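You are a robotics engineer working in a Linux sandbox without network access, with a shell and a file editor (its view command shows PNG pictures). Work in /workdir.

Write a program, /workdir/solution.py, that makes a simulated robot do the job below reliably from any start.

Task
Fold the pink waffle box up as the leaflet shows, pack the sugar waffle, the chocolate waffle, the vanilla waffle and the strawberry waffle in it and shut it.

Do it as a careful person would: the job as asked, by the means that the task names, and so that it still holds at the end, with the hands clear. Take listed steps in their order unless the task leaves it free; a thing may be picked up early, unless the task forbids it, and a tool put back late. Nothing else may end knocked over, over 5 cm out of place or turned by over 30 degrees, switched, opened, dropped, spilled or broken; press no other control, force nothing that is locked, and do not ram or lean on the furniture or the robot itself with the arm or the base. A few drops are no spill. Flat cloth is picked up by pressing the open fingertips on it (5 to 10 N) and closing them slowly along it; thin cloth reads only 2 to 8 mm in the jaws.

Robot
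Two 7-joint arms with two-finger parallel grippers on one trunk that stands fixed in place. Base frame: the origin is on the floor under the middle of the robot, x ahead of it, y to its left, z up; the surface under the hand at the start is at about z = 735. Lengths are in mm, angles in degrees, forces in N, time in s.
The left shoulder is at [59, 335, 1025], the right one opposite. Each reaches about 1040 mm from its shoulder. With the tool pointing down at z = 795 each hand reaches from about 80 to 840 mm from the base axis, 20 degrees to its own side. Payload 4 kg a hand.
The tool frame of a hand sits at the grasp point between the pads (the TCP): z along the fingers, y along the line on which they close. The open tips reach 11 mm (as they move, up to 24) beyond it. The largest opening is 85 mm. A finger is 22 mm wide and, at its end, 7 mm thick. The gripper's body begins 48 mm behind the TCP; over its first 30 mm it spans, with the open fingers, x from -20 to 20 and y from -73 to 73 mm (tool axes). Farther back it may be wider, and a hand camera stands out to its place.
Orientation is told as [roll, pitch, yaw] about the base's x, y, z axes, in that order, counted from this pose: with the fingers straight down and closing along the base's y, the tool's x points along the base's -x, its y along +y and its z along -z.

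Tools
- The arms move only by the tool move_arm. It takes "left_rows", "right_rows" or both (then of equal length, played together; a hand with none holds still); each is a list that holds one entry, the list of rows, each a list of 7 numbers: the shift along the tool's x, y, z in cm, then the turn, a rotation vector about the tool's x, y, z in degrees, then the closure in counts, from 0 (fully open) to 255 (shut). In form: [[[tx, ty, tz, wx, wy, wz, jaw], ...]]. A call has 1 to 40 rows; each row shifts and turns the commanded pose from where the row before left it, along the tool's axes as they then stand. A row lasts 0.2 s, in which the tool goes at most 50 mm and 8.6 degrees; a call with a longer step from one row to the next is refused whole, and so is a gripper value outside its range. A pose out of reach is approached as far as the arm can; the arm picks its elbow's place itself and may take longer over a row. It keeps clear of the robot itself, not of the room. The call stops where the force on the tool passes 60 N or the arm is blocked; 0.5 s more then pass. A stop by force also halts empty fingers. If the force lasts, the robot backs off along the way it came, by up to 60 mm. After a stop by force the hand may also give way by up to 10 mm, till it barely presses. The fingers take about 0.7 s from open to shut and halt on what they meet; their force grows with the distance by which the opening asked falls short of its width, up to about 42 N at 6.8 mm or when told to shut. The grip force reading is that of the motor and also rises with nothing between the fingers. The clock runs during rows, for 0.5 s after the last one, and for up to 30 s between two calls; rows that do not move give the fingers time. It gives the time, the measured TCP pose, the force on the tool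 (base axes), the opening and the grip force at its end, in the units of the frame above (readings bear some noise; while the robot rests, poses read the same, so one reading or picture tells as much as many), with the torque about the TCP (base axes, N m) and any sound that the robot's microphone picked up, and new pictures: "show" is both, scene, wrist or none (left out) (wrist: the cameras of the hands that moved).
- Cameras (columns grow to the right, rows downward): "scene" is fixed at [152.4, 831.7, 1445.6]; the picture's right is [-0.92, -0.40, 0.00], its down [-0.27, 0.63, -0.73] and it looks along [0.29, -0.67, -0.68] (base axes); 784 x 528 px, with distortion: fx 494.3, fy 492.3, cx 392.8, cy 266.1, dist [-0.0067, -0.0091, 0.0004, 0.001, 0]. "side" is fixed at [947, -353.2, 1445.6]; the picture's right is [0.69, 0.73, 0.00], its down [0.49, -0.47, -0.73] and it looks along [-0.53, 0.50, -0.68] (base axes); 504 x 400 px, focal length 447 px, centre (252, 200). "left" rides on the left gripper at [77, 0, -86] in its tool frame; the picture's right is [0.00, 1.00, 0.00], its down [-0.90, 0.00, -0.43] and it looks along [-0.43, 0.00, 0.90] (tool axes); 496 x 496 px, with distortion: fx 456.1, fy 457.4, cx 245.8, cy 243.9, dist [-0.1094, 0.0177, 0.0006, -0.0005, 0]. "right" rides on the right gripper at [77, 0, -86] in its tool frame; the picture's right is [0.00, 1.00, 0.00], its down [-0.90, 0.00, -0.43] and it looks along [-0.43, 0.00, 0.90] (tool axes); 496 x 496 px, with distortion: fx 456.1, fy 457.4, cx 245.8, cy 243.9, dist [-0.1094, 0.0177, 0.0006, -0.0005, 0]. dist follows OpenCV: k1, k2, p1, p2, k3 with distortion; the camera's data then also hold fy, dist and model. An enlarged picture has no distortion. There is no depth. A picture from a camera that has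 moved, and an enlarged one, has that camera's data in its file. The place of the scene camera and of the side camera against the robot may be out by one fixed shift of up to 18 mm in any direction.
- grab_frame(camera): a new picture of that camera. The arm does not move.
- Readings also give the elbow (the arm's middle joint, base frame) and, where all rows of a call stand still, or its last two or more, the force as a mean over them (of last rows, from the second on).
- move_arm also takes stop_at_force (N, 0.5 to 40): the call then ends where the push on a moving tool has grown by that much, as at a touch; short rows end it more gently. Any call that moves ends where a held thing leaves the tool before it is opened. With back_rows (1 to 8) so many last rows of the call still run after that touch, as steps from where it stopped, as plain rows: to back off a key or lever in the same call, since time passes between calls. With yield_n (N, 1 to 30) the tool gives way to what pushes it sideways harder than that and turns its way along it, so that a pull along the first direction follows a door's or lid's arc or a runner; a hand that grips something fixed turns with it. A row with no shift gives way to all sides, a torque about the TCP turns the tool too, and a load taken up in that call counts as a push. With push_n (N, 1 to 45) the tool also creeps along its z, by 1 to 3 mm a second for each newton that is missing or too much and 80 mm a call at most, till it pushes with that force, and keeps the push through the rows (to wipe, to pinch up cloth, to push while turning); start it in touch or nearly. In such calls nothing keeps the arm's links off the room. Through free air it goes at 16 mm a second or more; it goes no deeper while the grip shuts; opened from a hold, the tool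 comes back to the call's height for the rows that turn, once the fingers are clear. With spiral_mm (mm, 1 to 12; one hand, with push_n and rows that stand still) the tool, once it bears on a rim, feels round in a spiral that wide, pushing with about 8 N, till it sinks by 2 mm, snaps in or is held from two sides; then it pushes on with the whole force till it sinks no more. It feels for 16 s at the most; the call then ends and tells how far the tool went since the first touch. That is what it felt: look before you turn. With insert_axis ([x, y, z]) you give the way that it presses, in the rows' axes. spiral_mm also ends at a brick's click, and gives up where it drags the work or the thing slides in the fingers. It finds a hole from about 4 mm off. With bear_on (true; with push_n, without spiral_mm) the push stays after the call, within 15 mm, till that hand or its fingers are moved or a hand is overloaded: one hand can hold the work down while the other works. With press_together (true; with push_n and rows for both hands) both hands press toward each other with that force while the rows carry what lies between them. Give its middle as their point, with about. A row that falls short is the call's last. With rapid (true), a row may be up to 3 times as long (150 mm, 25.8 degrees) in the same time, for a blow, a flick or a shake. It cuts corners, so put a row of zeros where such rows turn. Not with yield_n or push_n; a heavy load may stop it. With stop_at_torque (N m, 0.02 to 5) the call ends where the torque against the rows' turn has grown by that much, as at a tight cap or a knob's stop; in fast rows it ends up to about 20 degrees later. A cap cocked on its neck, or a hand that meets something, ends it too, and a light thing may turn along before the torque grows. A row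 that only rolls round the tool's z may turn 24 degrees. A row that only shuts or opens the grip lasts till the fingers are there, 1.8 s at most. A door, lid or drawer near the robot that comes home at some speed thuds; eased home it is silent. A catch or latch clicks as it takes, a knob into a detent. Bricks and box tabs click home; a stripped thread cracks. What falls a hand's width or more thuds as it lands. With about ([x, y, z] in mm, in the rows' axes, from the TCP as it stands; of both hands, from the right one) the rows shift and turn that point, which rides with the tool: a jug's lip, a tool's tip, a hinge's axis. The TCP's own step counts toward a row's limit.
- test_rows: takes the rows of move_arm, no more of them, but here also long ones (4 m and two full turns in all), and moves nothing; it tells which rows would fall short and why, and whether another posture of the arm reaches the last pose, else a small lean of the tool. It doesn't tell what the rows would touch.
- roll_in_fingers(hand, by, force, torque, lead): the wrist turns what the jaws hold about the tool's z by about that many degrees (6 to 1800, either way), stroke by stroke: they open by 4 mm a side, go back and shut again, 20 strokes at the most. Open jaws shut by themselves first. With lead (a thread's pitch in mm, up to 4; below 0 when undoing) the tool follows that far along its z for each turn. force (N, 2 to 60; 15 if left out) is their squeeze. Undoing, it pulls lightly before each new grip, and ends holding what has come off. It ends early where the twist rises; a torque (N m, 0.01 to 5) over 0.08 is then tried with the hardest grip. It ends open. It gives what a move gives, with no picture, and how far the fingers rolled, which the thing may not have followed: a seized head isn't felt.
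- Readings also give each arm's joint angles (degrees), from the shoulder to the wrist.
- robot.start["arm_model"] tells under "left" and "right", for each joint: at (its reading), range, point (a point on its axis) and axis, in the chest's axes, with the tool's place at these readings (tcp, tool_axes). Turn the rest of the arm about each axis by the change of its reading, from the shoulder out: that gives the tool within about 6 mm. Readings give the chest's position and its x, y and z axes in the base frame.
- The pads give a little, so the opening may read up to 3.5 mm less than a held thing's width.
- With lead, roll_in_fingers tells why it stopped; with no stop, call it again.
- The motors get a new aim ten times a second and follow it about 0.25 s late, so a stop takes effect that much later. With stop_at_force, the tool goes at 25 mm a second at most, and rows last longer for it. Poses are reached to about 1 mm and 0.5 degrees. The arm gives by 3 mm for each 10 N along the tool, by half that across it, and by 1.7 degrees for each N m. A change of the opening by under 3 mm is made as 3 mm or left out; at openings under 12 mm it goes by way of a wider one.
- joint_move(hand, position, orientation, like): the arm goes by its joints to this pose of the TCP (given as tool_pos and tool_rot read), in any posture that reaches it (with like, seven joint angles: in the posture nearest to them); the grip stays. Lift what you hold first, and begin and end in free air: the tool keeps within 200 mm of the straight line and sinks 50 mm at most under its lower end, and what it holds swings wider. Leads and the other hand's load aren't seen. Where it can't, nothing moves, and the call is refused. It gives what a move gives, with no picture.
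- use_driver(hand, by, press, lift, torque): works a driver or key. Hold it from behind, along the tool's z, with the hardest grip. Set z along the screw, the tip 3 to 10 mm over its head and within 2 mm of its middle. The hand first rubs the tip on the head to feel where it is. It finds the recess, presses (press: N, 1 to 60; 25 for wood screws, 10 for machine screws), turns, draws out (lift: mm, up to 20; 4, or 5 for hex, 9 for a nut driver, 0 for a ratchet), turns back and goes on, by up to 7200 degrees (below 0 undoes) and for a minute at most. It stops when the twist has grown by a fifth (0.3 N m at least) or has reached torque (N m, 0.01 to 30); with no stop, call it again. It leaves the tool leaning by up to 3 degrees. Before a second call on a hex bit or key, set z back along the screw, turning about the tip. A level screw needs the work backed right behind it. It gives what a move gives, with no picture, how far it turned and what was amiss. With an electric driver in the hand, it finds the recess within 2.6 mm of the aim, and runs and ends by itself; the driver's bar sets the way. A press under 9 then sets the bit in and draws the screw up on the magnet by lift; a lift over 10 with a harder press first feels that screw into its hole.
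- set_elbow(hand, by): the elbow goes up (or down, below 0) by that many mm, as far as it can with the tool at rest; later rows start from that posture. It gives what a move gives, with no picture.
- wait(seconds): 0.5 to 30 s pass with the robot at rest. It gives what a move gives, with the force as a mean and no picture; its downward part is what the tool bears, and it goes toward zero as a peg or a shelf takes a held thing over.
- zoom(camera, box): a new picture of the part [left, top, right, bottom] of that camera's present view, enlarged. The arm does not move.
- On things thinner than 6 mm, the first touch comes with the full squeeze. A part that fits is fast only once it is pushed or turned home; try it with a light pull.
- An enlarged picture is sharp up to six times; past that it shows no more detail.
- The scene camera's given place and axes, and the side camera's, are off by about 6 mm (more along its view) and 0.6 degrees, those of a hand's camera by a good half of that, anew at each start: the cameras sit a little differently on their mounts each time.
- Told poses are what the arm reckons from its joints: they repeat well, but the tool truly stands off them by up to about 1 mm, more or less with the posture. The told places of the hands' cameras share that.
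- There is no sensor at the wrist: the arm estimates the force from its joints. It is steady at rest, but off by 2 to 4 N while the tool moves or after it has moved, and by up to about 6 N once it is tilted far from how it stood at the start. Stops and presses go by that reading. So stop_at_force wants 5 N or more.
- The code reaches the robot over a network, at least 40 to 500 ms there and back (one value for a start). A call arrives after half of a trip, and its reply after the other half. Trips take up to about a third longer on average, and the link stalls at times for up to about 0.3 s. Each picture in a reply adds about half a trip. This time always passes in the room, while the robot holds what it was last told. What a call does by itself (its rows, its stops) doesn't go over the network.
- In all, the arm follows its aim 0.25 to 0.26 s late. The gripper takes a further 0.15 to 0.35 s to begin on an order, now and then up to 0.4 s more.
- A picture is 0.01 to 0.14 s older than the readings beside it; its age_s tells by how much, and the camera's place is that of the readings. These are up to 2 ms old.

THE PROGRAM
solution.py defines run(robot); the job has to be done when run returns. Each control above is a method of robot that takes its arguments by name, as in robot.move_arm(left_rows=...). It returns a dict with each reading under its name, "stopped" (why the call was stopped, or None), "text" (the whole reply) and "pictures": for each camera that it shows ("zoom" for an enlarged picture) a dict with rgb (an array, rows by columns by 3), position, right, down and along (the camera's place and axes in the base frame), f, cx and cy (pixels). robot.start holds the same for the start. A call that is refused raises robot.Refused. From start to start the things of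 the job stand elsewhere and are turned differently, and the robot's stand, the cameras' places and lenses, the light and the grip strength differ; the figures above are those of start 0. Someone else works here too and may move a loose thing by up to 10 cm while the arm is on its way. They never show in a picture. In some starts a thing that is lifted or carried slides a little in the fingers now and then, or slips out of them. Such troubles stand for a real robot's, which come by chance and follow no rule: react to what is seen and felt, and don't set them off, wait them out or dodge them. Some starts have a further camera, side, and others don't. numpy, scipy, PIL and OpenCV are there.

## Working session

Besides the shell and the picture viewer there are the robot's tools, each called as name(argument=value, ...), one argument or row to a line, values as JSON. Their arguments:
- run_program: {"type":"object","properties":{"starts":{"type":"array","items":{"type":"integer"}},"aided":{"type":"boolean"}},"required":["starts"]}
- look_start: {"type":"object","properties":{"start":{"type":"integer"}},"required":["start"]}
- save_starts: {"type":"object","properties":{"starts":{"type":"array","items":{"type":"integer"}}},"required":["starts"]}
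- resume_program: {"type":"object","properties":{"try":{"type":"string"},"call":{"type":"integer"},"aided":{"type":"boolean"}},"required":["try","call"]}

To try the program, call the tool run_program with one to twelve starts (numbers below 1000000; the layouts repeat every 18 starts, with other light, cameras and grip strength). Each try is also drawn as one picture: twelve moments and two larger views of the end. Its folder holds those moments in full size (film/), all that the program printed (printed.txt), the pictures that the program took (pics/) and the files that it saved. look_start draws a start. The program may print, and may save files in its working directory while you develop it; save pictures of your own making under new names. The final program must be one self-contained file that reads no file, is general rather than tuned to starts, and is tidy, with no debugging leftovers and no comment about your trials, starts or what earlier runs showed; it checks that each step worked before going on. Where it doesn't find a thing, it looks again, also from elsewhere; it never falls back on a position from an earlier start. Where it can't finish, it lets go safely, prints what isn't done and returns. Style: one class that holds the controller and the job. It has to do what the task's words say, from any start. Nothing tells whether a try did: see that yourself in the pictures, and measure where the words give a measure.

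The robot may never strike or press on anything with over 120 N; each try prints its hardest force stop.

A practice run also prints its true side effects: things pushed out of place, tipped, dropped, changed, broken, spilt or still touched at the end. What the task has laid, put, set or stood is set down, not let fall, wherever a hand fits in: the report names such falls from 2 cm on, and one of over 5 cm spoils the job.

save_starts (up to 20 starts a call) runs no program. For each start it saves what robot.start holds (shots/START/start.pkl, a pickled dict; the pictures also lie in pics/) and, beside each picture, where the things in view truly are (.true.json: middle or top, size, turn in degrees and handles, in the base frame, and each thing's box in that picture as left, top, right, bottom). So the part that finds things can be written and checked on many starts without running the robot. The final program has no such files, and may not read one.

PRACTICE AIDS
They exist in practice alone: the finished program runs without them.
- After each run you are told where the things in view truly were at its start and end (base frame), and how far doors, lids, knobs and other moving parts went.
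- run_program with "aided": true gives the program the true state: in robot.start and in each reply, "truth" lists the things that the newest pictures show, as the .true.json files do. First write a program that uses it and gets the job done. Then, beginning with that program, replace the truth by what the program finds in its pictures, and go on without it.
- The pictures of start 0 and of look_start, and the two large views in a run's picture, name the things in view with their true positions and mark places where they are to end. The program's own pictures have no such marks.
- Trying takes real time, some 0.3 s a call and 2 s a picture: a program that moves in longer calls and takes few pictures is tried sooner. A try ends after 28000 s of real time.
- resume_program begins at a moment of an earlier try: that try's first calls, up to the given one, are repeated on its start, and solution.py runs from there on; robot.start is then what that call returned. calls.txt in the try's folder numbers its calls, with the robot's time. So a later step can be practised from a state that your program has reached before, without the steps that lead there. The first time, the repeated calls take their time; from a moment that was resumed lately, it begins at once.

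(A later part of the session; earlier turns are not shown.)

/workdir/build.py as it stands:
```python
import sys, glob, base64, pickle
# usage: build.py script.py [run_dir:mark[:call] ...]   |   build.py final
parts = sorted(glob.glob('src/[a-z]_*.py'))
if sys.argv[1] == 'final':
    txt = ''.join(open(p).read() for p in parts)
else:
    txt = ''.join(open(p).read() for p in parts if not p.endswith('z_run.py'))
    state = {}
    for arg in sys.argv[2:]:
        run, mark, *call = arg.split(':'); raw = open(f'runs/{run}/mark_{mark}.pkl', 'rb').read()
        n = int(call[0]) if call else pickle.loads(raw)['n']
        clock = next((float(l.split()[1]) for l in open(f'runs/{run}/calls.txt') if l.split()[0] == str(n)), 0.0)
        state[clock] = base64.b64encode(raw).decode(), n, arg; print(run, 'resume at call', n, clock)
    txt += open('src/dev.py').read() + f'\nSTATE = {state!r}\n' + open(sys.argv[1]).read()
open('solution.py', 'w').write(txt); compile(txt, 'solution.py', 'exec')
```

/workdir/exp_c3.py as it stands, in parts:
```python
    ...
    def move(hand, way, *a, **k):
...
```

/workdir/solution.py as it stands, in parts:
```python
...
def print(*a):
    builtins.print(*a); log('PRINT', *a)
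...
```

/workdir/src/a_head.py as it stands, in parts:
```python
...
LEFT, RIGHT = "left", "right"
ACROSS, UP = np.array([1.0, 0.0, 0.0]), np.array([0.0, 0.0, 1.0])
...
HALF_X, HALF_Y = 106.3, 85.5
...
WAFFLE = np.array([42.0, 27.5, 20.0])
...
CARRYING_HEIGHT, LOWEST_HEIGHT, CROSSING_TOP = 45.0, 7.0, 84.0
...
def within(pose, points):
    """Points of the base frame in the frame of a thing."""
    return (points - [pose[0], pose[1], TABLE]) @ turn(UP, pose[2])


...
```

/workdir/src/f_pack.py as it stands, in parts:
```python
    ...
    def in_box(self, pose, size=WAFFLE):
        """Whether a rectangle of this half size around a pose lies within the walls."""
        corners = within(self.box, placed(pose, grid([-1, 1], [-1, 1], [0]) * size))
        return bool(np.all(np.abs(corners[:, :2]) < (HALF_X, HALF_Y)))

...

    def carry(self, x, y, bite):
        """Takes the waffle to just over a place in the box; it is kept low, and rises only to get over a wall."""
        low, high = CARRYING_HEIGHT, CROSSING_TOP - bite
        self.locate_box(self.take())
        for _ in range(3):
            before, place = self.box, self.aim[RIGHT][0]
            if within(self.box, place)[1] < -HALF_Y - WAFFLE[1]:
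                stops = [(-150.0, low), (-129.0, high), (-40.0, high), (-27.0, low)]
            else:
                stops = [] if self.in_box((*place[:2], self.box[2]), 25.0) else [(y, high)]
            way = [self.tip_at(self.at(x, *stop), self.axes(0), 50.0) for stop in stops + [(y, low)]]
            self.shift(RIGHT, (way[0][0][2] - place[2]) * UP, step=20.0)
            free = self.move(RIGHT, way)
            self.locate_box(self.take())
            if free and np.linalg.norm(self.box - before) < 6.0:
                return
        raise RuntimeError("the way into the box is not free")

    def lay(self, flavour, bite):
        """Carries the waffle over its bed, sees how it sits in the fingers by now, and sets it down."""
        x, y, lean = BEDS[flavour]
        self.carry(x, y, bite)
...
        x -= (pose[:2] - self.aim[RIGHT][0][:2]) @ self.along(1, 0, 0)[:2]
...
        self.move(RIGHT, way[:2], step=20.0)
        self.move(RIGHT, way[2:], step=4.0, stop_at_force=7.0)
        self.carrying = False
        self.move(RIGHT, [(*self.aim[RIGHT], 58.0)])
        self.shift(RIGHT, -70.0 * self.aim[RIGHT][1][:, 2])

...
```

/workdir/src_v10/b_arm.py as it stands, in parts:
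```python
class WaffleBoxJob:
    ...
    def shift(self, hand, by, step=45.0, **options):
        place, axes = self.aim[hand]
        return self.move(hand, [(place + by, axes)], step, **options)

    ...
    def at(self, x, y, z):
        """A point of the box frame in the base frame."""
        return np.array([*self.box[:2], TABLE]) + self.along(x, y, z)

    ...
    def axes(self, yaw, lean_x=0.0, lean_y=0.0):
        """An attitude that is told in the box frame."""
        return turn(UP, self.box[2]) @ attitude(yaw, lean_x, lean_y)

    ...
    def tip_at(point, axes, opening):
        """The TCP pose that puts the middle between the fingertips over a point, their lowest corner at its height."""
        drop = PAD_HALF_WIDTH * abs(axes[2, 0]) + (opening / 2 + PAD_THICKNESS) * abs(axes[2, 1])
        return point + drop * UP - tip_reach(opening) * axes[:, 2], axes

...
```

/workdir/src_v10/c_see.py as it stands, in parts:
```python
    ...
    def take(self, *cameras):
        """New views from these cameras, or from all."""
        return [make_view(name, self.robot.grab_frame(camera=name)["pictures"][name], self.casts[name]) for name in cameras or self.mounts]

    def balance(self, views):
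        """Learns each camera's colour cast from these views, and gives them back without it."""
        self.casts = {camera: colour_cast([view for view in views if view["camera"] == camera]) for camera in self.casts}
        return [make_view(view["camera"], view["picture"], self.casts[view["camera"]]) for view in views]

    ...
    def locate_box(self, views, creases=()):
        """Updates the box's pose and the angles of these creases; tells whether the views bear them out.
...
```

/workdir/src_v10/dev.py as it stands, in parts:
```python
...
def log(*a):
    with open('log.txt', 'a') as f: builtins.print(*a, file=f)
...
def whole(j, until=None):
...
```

resume_program(
  try="079_start4096",
  call=309,
  aided=true,
)

```text
start 4096: the program ran to its end; ended at 1114 s after 319 calls; force stops 0; side effects: waffle chocolate was dropped, not set down; chocolate waffle was let fall 5 cm into its place; vanilla waffle was let fall 4 cm into its place; picture: runs/109_start4096/film.png
truly, at the start (base frame, mm): pink waffle box middle [434.0, 232.0, 736.0], turned 28.0 degrees; sugar waffle middle [489.0, -58.0, 749.0], turned 106.0 degrees; pink waffle box inside top [433.0, 234.0, 737.0], turned 28.0 degrees; chocolate waffle middle [416.0, -76.0, 749.0], turned 101.0 degrees; vanilla waffle middle [516.0, -168.0, 749.0], turned 103.0 degrees; strawberry waffle middle [443.0, -186.0, 749.0], turned 107.0 degrees; waffle tray middle [466.0, -122.0, 741.0], turned 14.0 degrees; pink waffle box right side middle [549.0, 295.0, 736.0], turned to 0.0 degrees (shut 90.0, open 0.0); pink waffle box right back ear middle [497.0, 391.0, 736.0], turned to 0.0 degrees (shut 90.0, open 0.0); pink waffle box right front ear middle [602.0, 196.0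, 736.0], turned to -0.0 degrees (shut 90.0, open 0.0); pink waffle box back wall middle [382.0, 329.0, 736.0], turned to -0.0 degrees (shut 90.0, open 0.0); pink waffle box front wall middle [486.0, 136.0, 736.0], turned to -0.0 degrees (shut 90.0, open 0.0); pink waffle box inner wall middle [512.0, 88.0, 736.0], turned to -0.0 degrees (shut 90.0, open 0.0); waffle box leaflet middle [782.0, 196.0, 868.0], turned -92.0 degrees; pink waffle box wall top middle [499.0, 112.0, 736.0], turned to -0.0 degrees (shut 90.0, open 0.0); pink waffle box right lid wing middle [437.0, 483.0, 736.0], turned to 0.0 degrees (shut 90.0, open 0.0)
truly, at the end (base frame, mm): pink waffle box middle [479.0, 161.0, 736.0], turned 0.0 degrees; sugar waffle middle [527.0, 205.0, 747.0], turned 180.0 degrees; pink waffle box inside top [479.0, 163.0, 737.0], turned 0.0 degrees; chocolate waffle middle [430.0, 21.0, 752.0], turned -173.0 degrees; vanilla waffle middle [520.0, 149.0, 757.0], turned 180.0 degrees; strawberry waffle middle [428.0, 100.0, 767.0], turned -180.0 degrees; pink waffle box lid flap middle [479.0, 418.0, 878.0], turned to 59.9 degrees (shut 90.0, open 0.0); pink waffle box wall top middle [479.0, 78.0, 785.0], turned to 83.3 degrees (shut 90.0, open 0.0); pink waffle box inner wall middle [479.0, 82.0, 762.0], turned to 95.8 degrees (shut 90.0, open 0.0); pink waffle box front wall middle [479.0, 76.0, 761.0], turned to 89.4 degrees (shut 90.0, open 0.0); pink waffle box lid middle [479.0, 353.0, 811.0], turned to -1.3 degrees (shut 90.0, open 0.0); pink waffle box right lid wing middle [581.0, 345.0, 829.0], turned to 90.6 degrees (shut 90.0, open 0.0); pink waffle box left lid wing middle [377.0, 345.0, 829.0], turned to 92.6 degrees (shut 90.0, open 0.0); pink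 waffle box right side middle [585.0, 161.0, 761.0], turned to 90.0 degrees (shut 90.0, open 0.0); pink waffle box left side middle [372.0, 161.0, 761.0], turned to 88.9 degrees (shut 90.0, open 0.0); pink waffle box right back ear middle [558.0, 246.0, 760.0], turned to 86.1 degrees (shut 90.0, open 0.0)
truly, parts that move: pink waffle box right side turns from 90 (shut) to 0 (open) degrees: 0 at the start, 0 to 90 on the way, 90 at the end; pink waffle box right back ear turns from 90 (shut) to 0 (open) degrees: 0 at the start, 0 to 86.2 on the way, 86.1 at the end; pink waffle box right front ear turns from 90 (shut) to 0 (open) degrees: -0 at the start, -0 to 89.6 on the way, 89.6 at the end; pink waffle box back wall turns from 90 (shut) to 0 (open) degrees: -0 at the start, -0 to 36.6 on the way, 36.1 at the end; pink waffle box front wall turns from 90 (shut) to 0 (open) degrees: -0 at the start, -0 to 89.6 on the way, 89.4 at the end; pink waffle box inner wall turns from 90 (shut) to 0 (open) degrees: -0 at the start, -0 to 96.9 on the way, 95.8 at the end; pink waffle box wall top turns from 90 (shut) to 0 (open) degrees: -0 at the start, -0 to 83.6 on the way, 83.3 at the end; pink waffle box right lid wing turns from 90 (shut) to 0 (open) degrees: 0 at the start, 0 to 90.6 on the way, 90.6 at the end
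Trying again: a waffle has slipped out of the fingers.
Trying again: a waffle has slipped out of the fingers.
Trying again: a waffle has slipped out of the fingers.
Trying again: the fingers get no hold of the waffle.
Trying again: a waffle has slipped out of the fingers.
Trying again: a waffle has slipped out of the fingers.
Trying again: the strawberry waffle is not to be found.
Trying again: the strawberry waffle is not to be found.
TROUBLE the chocolate waffle did not get into the box
```

```bash
cd /workdir && grep -h "RELEASE\|WAFFLES\|PRINT\|STOP\|HEARD\|DRAG" runs/109_*/log.txt | cut -c1-220
```

```text
RELEASE sugar 2.5
PRINT Trying again: a waffle has slipped out of the fingers.
WAFFLES {'sugar': (array([ 45.5, -27.1,  12. ]), [84.0, 55.0, 20.0])}
#373 744s r tip [49.5 40.6 22.8] lag [-0.1 -0.5 -5. ] att [ 0  0 -3] F [ 0.4 -0.1  3. ] w50.8 g0.0 q [ 34  70 -38  46  35  70 116] gap254 STOP stopped in row 4 (right hand): the held thing left the tool; the commanded po
PRINT Trying again: a waffle has slipped out of the fingers.
WAFFLES {'sugar': (array([49.3, 42.6, 12. ]), [84.0, 55.0, 20.0])}
RELEASE chocolate 1
PRINT Trying again: a waffle has slipped out of the fingers.
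WAFFLES {'chocolate': (array([ -46.4, -116.1,   18. ]), [84.0, 55.0, 20.0])}
DRAG ('right', 0.0, -82.65, 0.0, 33.0) [478.6 133.7  -3.1] -> [480.8 174.2  -3.1]
PRINT Trying again: the fingers get no hold of the waffle.
WAFFLES {'chocolate': (array([ -42.8, -156.8,   17. ]), [84.0, 55.0, 20.0])}
RELEASE vanilla 2
PRINT Trying again: a waffle has slipped out of the fingers.
WAFFLES {'vanilla': (array([ 42.6, -11.9,  22. ]), [84.0, 55.0, 20.0])}
RELEASE strawberry 2
PRINT Trying again: a waffle has slipped out of the fingers.
WAFFLES {'strawberry': (array([-48.4, -77.8,  32. ]), [84.0, 55.0, 20.0])}
PRINT Trying again: the strawberry waffle is not to be found.
WAFFLES {'strawberry': (array([-50.5, -62.7,  32. ]), [84.0, 55.0, 20.0])}
PRINT Trying again: the strawberry waffle is not to be found.
WAFFLES {'strawberry': (array([-50.6, -62.3,  32. ]), [84.0, 55.0, 20.0])}
PRINT TROUBLE the chocolate waffle did not get into the box
```

```bash
cd /workdir && sed -n '/^DRAG/,/RELEASE vanilla/p' runs/109_*/log.txt | sed 's/ q \[.*gap[0-9]*//' | cut -c1-200 | grep -v " l tip" | head -75; ls runs/109_*/pics | grep right.png | tr '\n' ' '
```

```text
DRAG ('right', 0.0, -82.65, 0.0, 33.0) [478.6 133.7  -3.1] -> [480.8 174.2  -3.1]
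#432 832s r tip [  0.3 -86.9  72.1] lag [-0.3  0.3  0.4] att [0 0 0] F [ 0.6 -0.1  2.1] w45.3 g0.0 
== #436 packing ok=True box [478.2 133.3  -3.2] err [-0.7  0.4 -0. ] len 2070 wood [ 4 12  0  0] rim=92/83.4 iwa=90/95.7 cpu0.6
#437 836s r tip [  0.8 -86.1  35.8] lag [-0.2 -0.  -0.3] att [0 0 0] F [ 0.8 -0.8  1. ] w45.3 g0.0 
#438 838s r tip [  0.6 -82.7  32.7] lag [-0.1  0.6  0.1] att [0 0 0] F [-0.1 -1.7  2.3] w8.1 g43.9 
#439 842s r tip [  0.7 -82.6  35.3] lag [-0.2  0.4  0.2] att [0 0 0] F [0.2 0.5 0.2] w45.0 g0.0 
#441 847s r tip [   0.3 -114.2  226.8] lag [-0.4  0.2 -0.4] att [-90   0 -35] F [1.5 1.  0.2] w84.9 g0.1 
== #445 packing ok=True box [481.5 175.2  -3.2] err [-0.3  0.8 -0.2] len 3470 wood [2 0 0 1] rim=92/83.3 iwa=90/95.8 cpu0.6
#446 853s r tip [  1.3 -25.  180.7] lag [ 0.1 -0.6 -0.2] att [-87   1 -25] F [-1.1 -0.5  0.9] w84.9 g0.1 
   waffles suga [532.8 212.5  -3. ] top 22 err [ 0.8 -0.5  0.   0. ]
#448 856s r tip [-46.7 -30.8 220.6] lag [-0.4  0.2 -0.1] att [-87   1 -25] F [0.3 0.6 2.2] w84.9 g0.2 
   waffles suga [532.  212.4 177.3] top 24 err [ 0.  -0.6  0.3  2. ] choc [425.   32.3 177. ] top 24 err [ 0.  17.3 -1.  -4. ]
#450 861s r tip [ -48.3 -146.3   67.7] lag [-0.1  0.4  0.3] att [0 0 0] F [0.3 0.1 2.2] w63.9 g0.1 
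   waffles choc [421.1  16.6 178. ] top 34 err [-3.9  1.6  0.   5.9]
#452 864s r tip [ -51.4 -162.6   44.5] lag [-0.1  0.8  0.4] att [1 0 0] F [ 0.4 -1.2  1.9] w63.9 g0.2 
   waffles choc [421.1  15.9 178.7] top 34 err [-3.9  0.9  0.7  5.9]
#454 867s r tip [ -51.1 -162.3   22.4] lag [-0.3 -0.1 -0.5] att [2 0 0] F [-1.1 -0.9  1.6] w63.9 g0.0 
#455 869s r tip [ -51.  -162.3   21. ] lag [-0.4 -0.1 -0.9] att [2 0 0] F [-0.6 -0.9  1.9] w56.1 g0.1 
#456 870s r tip [ -50.8 -162.3   19.8] lag [-0.6 -0.  -1.3] att [2 0 0] F [-0.1  0.1  3.6] w47.7 g0.6 
#458 873s r tip [ -51.1 -162.4   20.1] lag [-0.3 -0.1 -0.1] att [2 0 0] F [ 0.6 -0.1  3.4] w55.5 g0.8 
#459 875s r tip [ -50.6 -162.3   20.1] lag [-0.8 -0.2 -1.2] att [2 0 0] F [-0.4 -0.6  3.2] w49.9 g0.0 
#461 878s r tip [ -51.  -162.7   20.1] lag [-0.3  0.3 -0. ] att [2 0 0] F [ 0.5 -0.2  2.3] w56.1 g0.0 
#462 880s r tip [ -50.9 -162.7   20.1] lag [-0.4  0.4 -1.5] att [2 0 0] F [0.4 0.2 2.1] w48.4 g1.3 
#464 883s r tip [ -50.9 -163.    20.6] lag [-0.4  0.5 -0.4] att [2 0 0] F [-0.5  0.7  2.1] w56.4 g0.1 
#465 884s r tip [ -50.8 -162.7   20.6] lag [-0.4  0.3 -1.9] att [2 0 0] F [-1.1  0.9  3.3] w48.7 g0.9 
#467 887s r tip [ -50.6 -162.8   20. ] lag [-0.7  0.4  0.2] att [2 0 0] F [1.9 0.1 3.2] w56.7 g0.3 
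#468 889s r tip [ -50.7 -162.2   20.3] lag [-0.6 -0.1 -1.7] att [2 0 0] F [-0.5  0.4  4.1] w48.0 g0.4 
#470 892s r tip [ -51.3 -162.9   20.3] lag [-0.   0.4 -0.2] att [2 0 0] F [-0.1  0.6  1.8] w56.1 g0.2 
#471 893s r tip [ -51.1 -162.3   20.3] lag [-0.2 -0.1 -1.9] att [2 0 0] F [0.1 0.8 2.1] w47.1 g1.1 
PRINT Trying again: the fingers get no hold of the waffle.
#475 898s r tip [ -51.3 -162.2   20.4] lag [-0.1 -0.1  2.2] att [2 0 0] F [0.3 0.2 1.7] w59.2 g0.2 
#476 900s r tip [ -51.4 -162.4   90. ] lag [-0.   0.1  1.5] att [2 0 0] F [1.3 0.5 0.5] w59.2 g0.1 
#478 906s r tip [   1.4 -114.2  224.3] lag [-1.5  0.2  2.2] att [-90   0 -35] F [-2.1  0.4  0.6] w85.2 g0.0 
#480 908s r tip [   0.1 -113.9  226.5] lag [-0.  -0.1 -0.1] att [-90   0 -35] F [ 0.  -0.8  0.9] w85.2 g0.0 
WAFFLES {'chocolate': (array([ -42.8, -156.8,   17. ]), [84.0, 55.0, 20.0])}
#484 912s r tip [  -0.1 -113.9  226.5] lag [ 0.2 -0.1  0. ] att [-90   0 -35] F [ 0.  -0.7  1. ] w85.2 g0.1 
== #488 packing ok=True box [481.4 175.6  -3.3] err [-0.4  1.2 -0.3] len 3460 wood [1 0 0 1] rim=92/83.3 iwa=90/95.8 cpu0.6
#489 917s r tip [  0.8 -25.4 180.2] lag [ 0.6 -0.1  0.3] att [-86   2 -25] F [-0.7 -0.8  2.4] w85.2 g0.0 
   waffles suga [532.4 212.6 177.3] top 22 err [ 0.4 -0.4  0.3  0. ]
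#491 920s r tip [ -49.5 -189.2  220.4] lag [-0.3  0.8  0.1] att [-86   1 -25] F [-0.2  0.4  1.3] w85.2 g0.1 
   waffles choc [429.8  21.9   7. ] top 24 err [-0.2  0.9  0.  -3. ]
#493 924s r tip [   1.9 -321.8  220.1] lag [-0.2  0.8  0.4] att [-86   2 -25] F [-1.9 -0.7  1.3] w85.2 g0.0 
   waffles vani [ 516.6 -169.8  102.7] top 24 err [ 0.6 -1.8 -0.3  0. ] stra [ 442.9 -187.8  106.6] top 24 err [-0.1 -0.8 -0.4  0. ] choc [429.9  23.8   6.3] top 24 err [-0.1  2.8 -0.7 -3. ]
#495 927s r tip [  55.1 -342.6   71.3] lag [-0.2 -0.2  0.7] att [-74   0   0] F [-0.7  1.2  1.2] w63.9 g0.0 
   waffles vani [ 516.9 -169.8  102.7] top 24 err [ 0.9 -1.8 -0.3  0. ] stra [ 442.6 -187.1  104.7] top 24 err [-0.4 -0.1 -2.3  0. ]
#497 931s r tip [  55.5 -343.1   34.8] lag [-0.4  0.3  0.2] att [-74   0   0] F [-0.1  1.2  2.1] w63.9 g0.1 
   waffles vani [ 516.6 -169.4  102.7] top 24 err [ 0.6 -1.4 -0.3  0. ]
#499 934s r tip [  55.1 -343.3   12.1] lag [-0.3  0.9 -0.1] att [-74   0   0] F [-0.4  1.   1.2] w63.9 g0.1 
#500 936s r tip [  55.2 -343.2    9.4] lag [-0.4  0.8  0.8] att [-74   0   0] F [0.3 0.5 1.1] w56.1 g0.0 
#501 937s r tip [  55.3 -343.2    9.1] lag [-0.5  0.8 -0.1] att [-74   0   0] F [-0.2 -0.4  2.3] w49.6 g4.0 
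== #506 packing ok=True box [481.2 174.4  -3.4] err [-0.5  0.1 -0.4] len 3140 wood [2 0 0 2] rim=92/83.3 iwa=90/95.8 cpu0.5
#507 943s r tip [  56.  -341.4   45. ] lag [-0.3  0.3 -0. ] att [-74   0   0] F [ 0.  -0.3 -0.5] w49.6 g3.8 
RELEASE vanilla 2
358_right.png 362_right.png 364_right.png 366_right.png 368_right.png 374_right.png 389_right.png 393_right.png 397_right.png 399_right.png 401_right.png 403_right.png 409_right.png 415_right.png 418_right.png 431_right.png 435_right.png 439_right.png 441_right.png 443_right.png 445_right.png 447_right.png 453_right.png 468_right.png 472_right.png 476_right.png 478_right.png 481_right.png 490_right.png 494_right.png 496_right.png 498_right.png 500_right.png 530_right.png 534_right.png 538_right.png 540_right.png 542_right.png 544_right.png 546_right.png 552_right.png 567_right.png 571_right.png 575_right.png 577_right.png 579_right.png 581_right.png 583_right.png 589_right.png 604_right.png 608_right.png 612_right.png 614_right.png 616_right.png 618_right.png 620_right.png 622_right.png 624_right.png 626_right.png 636_right.png 640_right.png 644_right.png 646_right.png 648_right.png 650_right.png 652_right.png 654_right.png 656_right.png 658_right.png 668_right.png 672_right.png 676_right.png 
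```

```bash
cd /workdir && cat > exp_c4.py <<'E'
def script(j):
    j.pinched = True
    if RIGHT not in j.casts: j.casts = {c: np.zeros(2) for c in j.mounts}; j.balance(j.take())
    offs = [(0, -55, 0), (-60, 0, 0), (20, 50, 0)]; lb = j.locate_box; c = j.carry; arm = [False]
    def carry(*a): arm[0] = bool(offs); c(*a)
    def locate(*a, **k):
        ok = lb(*a, **k)
        if arm[0]: arm[0] = False; o = offs.pop(0); j.box = j.box + o; log('OFFSET', o)
        return ok
    j.carry = carry; j.locate_box = locate
    j.mark = lambda n: None
    whole(j)
E
python3 build.py exp_c4.py 079_start4096:setting_upright
```

```text
079_start4096 resume at call 309 655.8
```

resume_program(
  try="079_start4096",
  call=309,
  aided=true,
)

```text
start 4096: the program ran to its end; ended at 720 s after 51 calls; force stops 0; side effects: sugar waffle was let fall 5 cm into its place; picture: runs/110_start4096/film.png
truly, at the start (base frame, mm): pink waffle box middle [434.0, 232.0, 736.0], turned 28.0 degrees; sugar waffle middle [489.0, -58.0, 749.0], turned 106.0 degrees; pink waffle box inside top [433.0, 234.0, 737.0], turned 28.0 degrees; chocolate waffle middle [416.0, -76.0, 749.0], turned 101.0 degrees; vanilla waffle middle [516.0, -168.0, 749.0], turned 103.0 degrees; strawberry waffle middle [443.0, -186.0, 749.0], turned 107.0 degrees; waffle tray middle [466.0, -122.0, 741.0], turned 14.0 degrees; pink waffle box right side middle [549.0, 295.0, 736.0], turned to 0.0 degrees (shut 90.0, open 0.0); pink waffle box right back ear middle [497.0, 391.0, 736.0], turned to 0.0 degrees (shut 90.0, open 0.0); pink waffle box right front ear middle [602.0, 196.0, 736.0], turned to -0.0 degrees (shut 90.0, open 0.0); pink waffle box back wall middle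 [382.0, 329.0, 736.0], turned to -0.0 degrees (shut 90.0, open 0.0); pink waffle box front wall middle [486.0, 136.0, 736.0], turned to -0.0 degrees (shut 90.0, open 0.0); pink waffle box inner wall middle [512.0, 88.0, 736.0], turned to -0.0 degrees (shut 90.0, open 0.0); waffle box leaflet middle [782.0, 196.0, 868.0], turned -92.0 degrees; pink waffle box wall top middle [499.0, 112.0, 736.0], turned to -0.0 degrees (shut 90.0, open 0.0); pink waffle box right lid wing middle [437.0, 483.0, 736.0], turned to 0.0 degrees (shut 90.0, open 0.0)
truly, at the end (base frame, mm): pink waffle box middle [481.0, 271.0, 736.0], turned -3.0 degrees; sugar waffle middle [528.0, 227.0, 747.0], turned 177.0 degrees; pink waffle box inside top [481.0, 273.0, 737.0], turned -3.0 degrees; chocolate waffle middle [415.0, -76.0, 749.0], turned 101.0 degrees; vanilla waffle middle [516.0, -168.0, 749.0], turned 103.0 degrees; strawberry waffle middle [443.0, -186.0, 749.0], turned 107.0 degrees; pink waffle box wall top middle [477.0, 188.0, 785.0], turned to 84.8 degrees (shut 90.0, open 0.0); pink waffle box lid flap middle [493.0, 531.0, 874.0], turned to 59.8 degrees (shut 90.0, open 0.0); pink waffle box inner wall middle [477.0, 192.0, 761.0], turned to 94.3 degrees (shut 90.0, open 0.0); pink waffle box front wall middle [477.0, 186.0, 761.0], turned to 89.4 degrees (shut 90.0, open 0.0); pink waffle box right side middle [587.0, 266.0, 761.0], turned to 90.0 degrees (shut 90.0, open 0.0); pink waffle box left front ear middle [400.0, 192.0, 761.0], turned to 89.6 degrees (shut 90.0, open 0.0); pink waffle box right back ear middle [564.0, 352.0, 760.0], turned to 86.0 degrees (shut 90.0, open 0.0); pink waffle box lid middle [490.0, 464.0, 809.0], turned to -1.8 degrees (shut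 90.0, open 0.0); pink waffle box left side middle [374.0, 276.0, 761.0], turned to 89.0 degrees (shut 90.0, open 0.0); pink waffle box left lid wing middle [388.0, 461.0, 827.0], turned to 92.6 degrees (shut 90.0, open 0.0)
truly, parts that move: pink waffle box right side turns from 90 (shut) to 0 (open) degrees: 0 at the start, 0 to 90 on the way, 90 at the end; pink waffle box right back ear turns from 90 (shut) to 0 (open) degrees: 0 at the start, 0 to 86.2 on the way, 86 at the end; pink waffle box right front ear turns from 90 (shut) to 0 (open) degrees: -0 at the start, -0 to -0 on the way, -0 at the end; pink waffle box back wall turns from 90 (shut) to 0 (open) degrees: -0 at the start, -0 to 36.6 on the way, 35.2 at the end; pink waffle box front wall turns from 90 (shut) to 0 (open) degrees: -0 at the start, -0 to 90.5 on the way, 89.4 at the end; pink waffle box inner wall turns from 90 (shut) to 0 (open) degrees: -0 at the start, -0 to 95.7 on the way, 94.3 at the end; pink waffle box wall top turns from 90 (shut) to 0 (open) degrees: -0 at the start, -0 to 84.8 on the way, 84.8 at the end; pink waffle box right lid wing turns from 90 (shut) to 0 (open) degrees: 0 at the start, 0 to 90.6 on the way, 90.6 at the end
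Trying again: the way into the box is not free.
Trying again: the right hand did not get to its place.
TROUBLE the right hand did not get to its place
```

```bash
cd /workdir && grep -h -A9 "OFFSET" runs/110_*/log.txt | sed 's/ q \[.*gap[0-9]*//' | cut -c1-170; grep -h "PRINT\|DRAG" runs/110_*/log.txt
```

```text
OFFSET (0, -55, 0)
#330 682s r tip [  18.2 -133.5   44.6] lag [0.3 0.3 0.4] att [-71   0   0] F [-0.6 -1.1 -2. ] w49.9 g2.9 
#331 686s r tip [46.8 39.7 47.1] lag [ 0.7  0.2 -1.9] att [0 0 0] F [-1.1 -3.3  5.7] w50.8 g5.2 
== #335 packing ok=False box [479.2 176.   -3. ] err [-0.8 -0.2 -0.3] len 2445 wood [12 48  0  1] fbe=80/86.2 rim=92/84.1 cpu0.6
#336 690s r tip [ 51.  -60.5  47. ] lag [ 0.6  0.2 -1.8] att [0 0 0] F [-0.8 -2.9  4.6] w50.8 g4.7 
#337 692s r tip [47.3 39.3 45.6] lag [ 0.2  0.7 -0.5] att [0 0 0] F [ 1.  -2.1  1.3] w50.5 g3.1 
== #341 packing ok=False box [480.2 277.8  -1.9] err [-0.8  1.2 -0.5] len 2230 wood [ 7 47 11  0] fbe=80/86.0 rim=92/84.6 cpu0.6
#342 696s r tip [ 51.1 -63.1  68.8] lag [-0.5  0.4  0.3] att [-2  0  0] F [ 0.8 -0.3 -0.9] w50.5 g2.6 
#343 698s r tip [ 49.9 -48.2  67.8] lag [ -2.4  88.3 -22.7] att [-1  0  0] F [ 0.6 -0.9  1.6] w50.5 g2.8 
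     > right hand out of reach, approached as far as the arm can: row 1 (row 1: joint 4 at its end (1 is at the shoulder); short by 19.0 mm and 0.0 degrees)
PRINT Trying again: the way into the box is not free.
PRINT Trying again: the right hand did not get to its place.
PRINT TROUBLE the right hand did not get to its place
```

```bash
cd /workdir && sed -n '/^#343/,$p' runs/110_*/log.txt | cut -c1-230
```

```text
#343 698s r tip [ 49.9 -48.2  67.8] lag [ -2.4  88.3 -22.7] att [-1  0  0] F [ 0.6 -0.9  1.6] w50.5 g2.8 q [ 50  82 -37   2  37  97 126] gap182 
     > right hand out of reach, approached as far as the arm can: row 1 (row 1: joint 4 at its end (1 is at the shoulder); short by 19.0 mm and 0.0 degrees)
== #347 packing ok=False box [479.9 277.9  -1.9] err [-1.1  1.3 -0.5] len 2270 wood [ 0 37  9  0] fbe=80/86.0 rim=92/84.6 cpu0.5
PRINT Trying again: the way into the box is not free.
#348 703s r tip [ 50.4 -48.3  46.3] lag [ -0.1   0.1 -39.2] att [-1  0  0] F [-1.  -0.9  2.1] w50.5 g3.3 q [ 48  80 -34  10  34  91 124] gap182 touch
#349 704s l tip [  5.6  80.5 239.1] lag [0.  0.  0.1] att [89  0 25] F [-3.5 -0.   0.4] w85.2 g0.1 q [-32  27 -16  90 -17  73 116] gap183 
#350 706s l tip [  5.6  80.5 239.1] lag [0.  0.  0.1] att [89  0 25] F [-3.6 -0.   0.4] w85.2 g0.1 q [-32  27 -16  90 -17  73 116] gap183 
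#351 707s r tip [ 50.5 -48.   49.1] lag [ 0.   0.  -0.1] att [-1  0  0] F [-0.9 -0.6  2.2] w62.9 g0.0 q [ 48  80 -34  10  34  91 124] gap183 
#352 708s r tip [ 49.3 -49.6  92.7] lag [ 1.1  1.6 -0.3] att [-1  0 -1] F [ 1.   0.7 -1.1] w62.9 g0.1 q [ 50  80 -34   2  34  98 126] gap185 
#353 711s l tip [ -0.6 226.1 240.4] lag [ 0.6 -0.4  0.1] att [90  0 25] F [-1.5  1.8  1.5] w85.2 g0.1 q [-43  35 -13  76 -13  84 126] gap327 
#354 712s r tip [ 49.  -49.3  92.3] lag [-49.  -70.6 125.1] att [-1  0 -1] F [ 1.4 -0.2  1. ] w62.9 g0.0 q [ 50  80 -34   1  34  98 127] gap327 
     > right hand out of reach, approached as far as the arm can: row 1 (row 1: joint 4 at its end (1 is at the shoulder); short by 44.0 mm and 0.0 degrees)
PRINT Trying again: the right hand did not get to its place.
#355 713s l tip [ -0.6 225.7 240.5] lag [-0.   0.1  0.1] att [90  0 25] F [-1.5  1.9  1.4] w85.2 g0.0 q [-43  35 -13  76 -13  84 126] gap327 
#356 714s l tip [ -0.6 225.7 240.5] lag [-0.   0.1  0.1] att [90  0 25] F [-1.5  1.8  1.5] w85.2 g0.0 q [-43  35 -13  76 -13  84 126] gap327 
#357 716s r tip [ 49.  -49.3  95.7] lag [0. 0. 0.] att [-1  0 -1] F [ 1.3 -0.2  1. ] w74.7 g0.0 q [ 50  80 -34   1  34  98 127] gap327 
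#358 717s r tip [ 48.8 -49.4  95.3] lag [0.2 0.1 0.5] att [-1  0 -1] F [ 1.5 -1.1  1.3] w74.7 g0.0 q [ 49  79 -34   3  33  97 126] gap327 
#359 718s l tip [  1.  225.8 240.9] lag [-0.9 -0.3 -0.4] att [90  0 25] F [-1.9  1.1 -0.1] w85.2 g0.1 q [-43  35 -13  76 -14  84 126] gap328 
#360 720s r tip [ 48.3 -50.8 117.4] lag [-48.1 -69.  103.4] att [-1 -1 -1] F [-1.2 -0.3 -0.7] w74.7 g0.0 q [ 50  78 -32   2  32  99 126] gap329 
     > right hand out of reach, approached as far as the arm can: row 1 (row 1: joint 4 at its end (1 is at the shoulder); short by 22.0 mm and 0.0 degrees)
PRINT TROUBLE the right hand did not get to its place
```

```bash
cd /workdir && python3 - <<'E'
s=open('src/f_pack.py').read()
a=s.index("    def carry(self, x, y, bite):"); b=s.index("    def lay(self, flavour, bite):")
s=s[:a]+'''    def carry(self, x, y, bite):
        """Takes the waffle to just over a place in the box; it is kept low, and rises only to get over a wall."""
        low, high = CARRYING_HEIGHT, CROSSING_TOP - bite
        self.locate_box(self.take())
        for attempt in range(3):
            before, place = self.box, self.aim[RIGHT][0]
            if attempt == 0 and within(self.box, place)[1] < -HALF_Y - WAFFLE[1]:
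                stops = [(-150.0, low), (-129.0, high), (-40.0, high), (-27.0, low), (y, low)]
            elif attempt == 0 and self.in_box((*place[:2], 0.0), 0.0):
                stops = [(y, low)]
            else:
                stops = [(y, high), (y, low)]
            way = [self.tip_at(self.at(x, *stop), self.axes(0), 50.0) for stop in stops]
            self.shift(RIGHT, (way[0][0][2] - place[2]) * UP, step=20.0)
            free = self.move(RIGHT, way)
            self.locate_box(self.take())
            if free and np.linalg.norm(self.box - before) < 6.0:
                return
        raise RuntimeError("the way into the box is not free")

'''+s[b:]
open('src/f_pack.py','w').write(s)
E
python3 build.py exp_c4.py 079_start4043:setting_upright
```

```text
079_start4043 resume at call 307 574.2
```

resume_program(
  try="079_start4043",
  call=307,
  aided=true,
)

```text
start 4043: the program ran to its end; ended at 827 s after 207 calls; force stops 0; side effects: none; picture: runs/111_start4043/film.png
truly, at the start (base frame, mm): pink waffle box middle [405.0, 115.0, 736.0], turned 18.0 degrees; sugar waffle middle [406.0, -247.0, 749.0], turned 75.0 degrees; pink waffle box inside top [404.0, 116.0, 737.0], turned 18.0 degrees; chocolate waffle middle [334.0, -225.0, 749.0], turned 70.0 degrees; vanilla waffle middle [373.0, -356.0, 749.0], turned 72.0 degrees; strawberry waffle middle [300.0, -334.0, 749.0], turned 76.0 degrees; pink waffle box front wall middle [440.0, 10.0, 736.0], turned to -0.0 degrees (shut 90.0, open 0.0); pink waffle box wall top middle [448.0, -15.0, 736.0], turned to -0.0 degrees (shut 90.0, open 0.0); pink waffle box inner wall middle [456.0, -41.0, 736.0], turned to -0.0 degrees (shut 90.0, open 0.0); pink waffle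 box right front ear middle [564.0, 50.0, 736.0], turned to -0.0 degrees (shut 90.0, open 0.0); pink waffle box right side middle [529.0, 156.0, 736.0], turned to 0.0 degrees (shut 90.0, open 0.0); pink waffle box left front ear middle [316.0, -32.0, 736.0], turned to -0.0 degrees (shut 90.0, open 0.0); pink waffle box left side middle [281.0, 74.0, 736.0], turned to 0.0 degrees (shut 90.0, open 0.0); pink waffle box back wall middle [370.0, 219.0, 736.0], turned to -0.0 degrees (shut 90.0, open 0.0); waffle box leaflet middle [731.0, -22.0, 868.0], turned -93.0 degrees; pink waffle box right back ear middle [494.0, 260.0, 736.0], turned to 0.0 degrees (shut 90.0, open 0.0)
truly, at the end (base frame, mm): pink waffle box inside top [482.0, 53.0, 737.0], turned 0.0 degrees; pink waffle box wall top middle [482.0, -31.0, 785.0], turned to 84.0 degrees (shut 90.0, open 0.0); pink waffle box front wall middle [482.0, -34.0, 761.0], turned to 89.4 degrees (shut 90.0, open 0.0); pink waffle box inner wall middle [482.0, -28.0, 762.0], turned to 95.1 degrees (shut 90.0, open 0.0); pink waffle box lid flap middle [482.0, -24.0, 758.0], turned to 85.1 degrees (shut 90.0, open 0.0); pink waffle box lid middle [482.0, 58.0, 782.0], turned to 94.6 degrees (shut 90.0, open 0.0); pink waffle box left lid wing middle [380.0, 56.0, 762.0], turned to 90.4 degrees (shut 90.0, open 0.0); pink waffle box right lid wing middle [584.0, 55.0, 762.0], turned to 89.6 degrees (shut 90.0, open 0.0); pink waffle box left side middle [375.0, 52.0, 761.0], turned to 89.6 degrees (shut 90.0, open 0.0); pink waffle box right side middle [588.0, 52.0, 761.0], turned to 89.6 degrees (shut 90.0, open 0.0); pink waffle box back wall middle [482.0, 138.0, 761.0], turned to 87.6 degrees (shut 90.0, open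 0.0); waffle box leaflet middle [731.0, -22.0, 868.0], turned -93.0 degrees; waffle tray middle [353.0, -290.0, 741.0], turned -17.0 degrees
truly, parts that move: pink waffle box front wall turns from 90 (shut) to 0 (open) degrees: -0 at the start, -0 to 90.8 on the way, 89.4 at the end; pink waffle box wall top turns from 90 (shut) to 0 (open) degrees: -0 at the start, -0 to 99.5 on the way, 84 at the end; pink waffle box inner wall turns from 90 (shut) to 0 (open) degrees: -0 at the start, -0 to 108.7 on the way, 95.1 at the end; pink waffle box right front ear turns from 90 (shut) to 0 (open) degrees: -0 at the start, -7.9 to 146.7 on the way, 89.6 at the end; pink waffle box right side turns from 90 (shut) to 0 (open) degrees: 0 at the start, 0 to 139.6 on the way, 89.6 at the end; pink waffle box left front ear turns from 90 (shut) to 0 (open) degrees: -0 at the start, -9.3 to 148.3 on the way, 89.6 at the end; pink waffle box left side turns from 90 (shut) to 0 (open) degrees: 0 at the start, 0 to 140.3 on the way, 89.6 at the end; pink waffle box back wall turns from 90 (shut) to 0 (open) degrees: -0 at the start, -0 to 90.8 on the way, 87.6 at the end
Trying again: the right hand did not get to its place.
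ALL DONE, clicks 2
```

```bash
cd /workdir && grep -h -A7 "OFFSET" runs/111_*/log.txt | sed 's/ q \[.*gap[0-9]*//' | cut -c1-150; grep -h "PRINT\|DRAG" runs/111_*/log.txt
```

```text
OFFSET (0, -55, 0)
#328 595s r tip [ -78.9 -242.6   44.8] lag [-0.3  0.2  0.4] att [-105    0    0] F [-0.6 -2.1 -1.3] w50.8 g2.3 
#329 600s r tip [47.2 40.2 47.4] lag [ 0.3 -0.3 -2.1] att [0 0 0] F [-0.9 -2.   3.3] w51.3 g4.3 
== #333 packing ok=False box [484.   97.   -0.1] err [-2.8  1.4 -0.9] len 1940 wood [ 4 43  0 12] rim=90/83.9 iwa=90/95.2 cpu0.6
#334 602s r tip [ 50. -63.  69.] lag [ 0.2 -0.   0.2] att [0 0 0] F [-0.1 -1.4 -0.4] w50.8 g2.5 
#335 604s r tip [47.1 40.1 44.6] lag [ 0.4 -0.   0.6] att [0 0 0] F [-0.9  0.4 -0.6] w50.8 g2.8 
== #339 packing ok=True box [484.1  97.2  -0.2] err [-2.1  1.2 -0.8] len 2010 wood [ 0 25  2  0] rim=90/83.9 iwa=90/95.2 cpu0.4
   waffles suga [530.1 138.2   0.1] top 68 err [ 0.1  1.2  0.1 -0.6]
--
OFFSET (-60, 0, 0)
#361 632s r tip [ -89.7 -324.3   45.3] lag [ 0.4  0.3 -0.1] att [-110    0    0] F [-3.1 -1.2 -2.2] w50.8 g2.3 
#362 637s r tip [-48.1  40.3  50.1] lag [ 0.6 -0.3 -4.8] att [0 0 0] F [-1.4 -4.8  8.7] w51.3 g4.3 
== #366 packing ok=True box [484.7 161.6   0.1] err [-1.1  1.  -0.1] len 2295 wood [1 0 3 1] rim=90/83.9 iwa=90/95.2 cpu0.6
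#367 640s r tip [-108.5  -25.    68.9] lag [0.5 0.9 0.3] att [0 0 0] F [-0.4 -0.4 -1.5] w50.8 g2.6 
#368 641s r tip [-47.5  39.5  45.2] lag [-0.1  0.6 -0. ] att [0 0 0] F [-1.5 -0.7 -1.7] w50.8 g2.5 
== #372 packing ok=True box [484.1 161.8  -0.2] err [-1.7  1.2 -0.4] len 2115 wood [0 3 0 0] rim=90/83.9 iwa=90/95.2 cpu0.5
   waffles choc [432.7 201.4   0.3] top 67 err [-1.3  0.4  0.3  1.9]
--
OFFSET (20, 50, 0)
#394 670s r tip [-132.9 -568.5   45.2] lag [ 1.6  0.4 -0. ] att [-109    0    0] F [-0.2 -1.7 -1.7] w50.8 g2.1 
#395 674s r tip [ 46.7 -28.   44.7] lag [0.7 1.  0.5] att [0 0 0] F [ 0.2 -2.2  0.4] w50.8 g2.1 
== #399 packing ok=True box [486.7 185.2   5.3] err [-1.3  0.8  0.1] len 1950 wood [0 3 0 1] rim=90/84.0 iwa=90/95.1 cpu0.6
#400 677s r tip [64.2 -7.6 69.7] lag [ 0.5  0.8 -0.5] att [-5  0  0] F [ 1.1  0.2 -1. ] w50.8 g2.7 
#401 678s r tip [ 46.7 -27.8  45.1] lag [0.8 0.8 0.1] att [0 0 0] F [-1.8 -0.2 -1.2] w50.8 g2.3 
== #405 packing ok=True box [486.5 185.8   5.1] err [-1.5  1.4 -0.1] len 2000 wood [1 3 2 0] rim=90/84.0 iwa=90/95.1 cpu0.5
   waffles vani [532.9 163.1   5.6] top 60 err [-1.1  1.1  0.6  0. ]
PRINT Trying again: the right hand did not get to its place.
DRAG ['right', 0.0, -82.65, 0.0, 33.0] [487.2 185.7   5.3] -> [480.  50.   0.]
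PRINT ALL DONE, clicks 2
```

```bash
cd /workdir && python3 build.py final && cp solution.py final_v11.py && rm -rf src_v11 && cp -r src src_v11 && python3 - <<'E'
import ast,re
s=open('solution.py').read(); t=ast.parse(s)
names=set()
for n in t.body:
    if isinstance(n,ast.Assign):
        for x in ast.walk(n):
            if isinstance(x,ast.Name) and isinstance(x.ctx,ast.Store): names.add(x.id)
for n in ast.walk(t):
    if isinstance(n,ast.FunctionDef): names.add(n.name)
print('unused:',[n for n in names if len(re.findall(r'\b'+n+r'\b',s))<2])
print('undefined caps:',{n.id for n in ast.walk(t) if isinstance(n,ast.Name) and n.id.isupper()}-names)
print('longest',max(map(len,s.split('\n'))))
E
diff final_v10.py solution.py
```

```text
unused: ['run', '__init__']
undefined caps: set()
longest 140
91,92c91,92
< # The fingertips' heights with a waffle, and the grip that holds it without leaving a dent.
< CARRYING_HEIGHT, SHIFTING_HEIGHT, LOWEST_HEIGHT = 70.0, 45.0, 7.0
---
> # The fingertips' heights with a waffle, that of its top as it crosses a wall, and the grip that leaves no dent.
> CARRYING_HEIGHT, LOWEST_HEIGHT, CROSSING_TOP = 45.0, 7.0, 84.0
100c100
< HANDLES = {"floor": (20.0, LEFT, HALF_X, 72.0, 270.0, 34.0), "back wall": (20.0, RIGHT, 0.0, RIM / 2 - HALF_Y, 0.0, 26.0),
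---
> HANDLES = {"floor": (20.0, LEFT, HALF_X, 72.0, 270.0, 34.0), "back wall": (20.0, RIGHT, 0.0, RIM / 2 - HALF_Y, 0.0, 33.0),
1067a1068,1078
>     def free_from_wall(self, pose, top):
>         """Makes room for the fingers between a waffle and the box's wall; tells whether that was needed."""
>         x, y, _ = within(self.box, np.array([*pose[:2], TABLE]))
>         if self.in_box(pose, 0.0) and not self.in_box(pose, FINGER_ROOM):
>             self.draw_off_wall(pose, top)
>         elif abs(x) < HALF_X + WAFFLE[0] and -52.0 < y + HALF_Y < 0.0:
>             self.drag(HANDLES["back wall"][1:], self.box + self.along(0, y + HALF_Y + 75.0, 0))
>         else:
>             return False
>         return True
> 
1089,1096c1100,1114
<     def carry(self, x, y):
<         """Takes the waffle to just over a place in the box, keeping it as low as the walls allow."""
<         height = SHIFTING_HEIGHT if self.in_box((*self.aim[RIGHT][0][:2], 0.0), 0.0) else CARRYING_HEIGHT
<         for _ in range(3):
<             before = self.box
<             self.shift(RIGHT, (TABLE + height + tip_reach(50.0) - self.aim[RIGHT][0][2]) * UP, step=20.0)
<             self.travel(RIGHT, *self.tip_at(self.at(x, y, height), self.axes(0), 50.0), height=0.0)
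<             free = self.shift(RIGHT, (SHIFTING_HEIGHT - height) * UP, stop_at_force=7.0)
---
>     def carry(self, x, y, bite):
>         """Takes the waffle to just over a place in the box; it is kept low, and rises only to get over a wall."""
>         low, high = CARRYING_HEIGHT, CROSSING_TOP - bite
>         self.locate_box(self.take())
>         for attempt in range(3):
>             before, place = self.box, self.aim[RIGHT][0]
>             if attempt == 0 and within(self.box, place)[1] < -HALF_Y - WAFFLE[1]:
>                 stops = [(-150.0, low), (-129.0, high), (-40.0, high), (-27.0, low), (y, low)]
>             elif attempt == 0 and self.in_box((*place[:2], 0.0), 0.0):
>                 stops = [(y, low)]
>             else:
>                 stops = [(y, high), (y, low)]
>             way = [self.tip_at(self.at(x, *stop), self.axes(0), 50.0) for stop in stops]
>             self.shift(RIGHT, (way[0][0][2] - place[2]) * UP, step=20.0)
>             free = self.move(RIGHT, way)
1100d1117
<             height = CARRYING_HEIGHT
1106,1107c1123,1124
<         self.carry(x, y)
<         pose, top, _ = self.waffle_near(self.aim[RIGHT][0], SHIFTING_HEIGHT + bite, 25.0)
---
>         self.carry(x, y, bite)
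>         pose, top, _ = self.waffle_near(self.aim[RIGHT][0], CARRYING_HEIGHT + bite, 25.0)
1109,1110c1126,1127
<         down = max(LOWEST_HEIGHT, CARD + WAFFLE[2] - (top - SHIFTING_HEIGHT))
<         way = [self.tip_at(self.at(x, y, tips), self.axes(0, 0, lean), 50.0) for tips in (SHIFTING_HEIGHT, down + 20.0, down)]
---
>         down = max(LOWEST_HEIGHT, CARD + WAFFLE[2] - (top - CARRYING_HEIGHT))
>         way = [self.tip_at(self.at(x, y, tips), self.axes(0, 0, lean), 50.0) for tips in (CARRYING_HEIGHT, down + 20.0, down)]
1137,1138c1154
<                 if self.in_box(pose, 0.0) and not self.in_box(pose, FINGER_ROOM):
<                     self.draw_off_wall(pose, top)
---
>                 if self.free_from_wall(pose, top):
```

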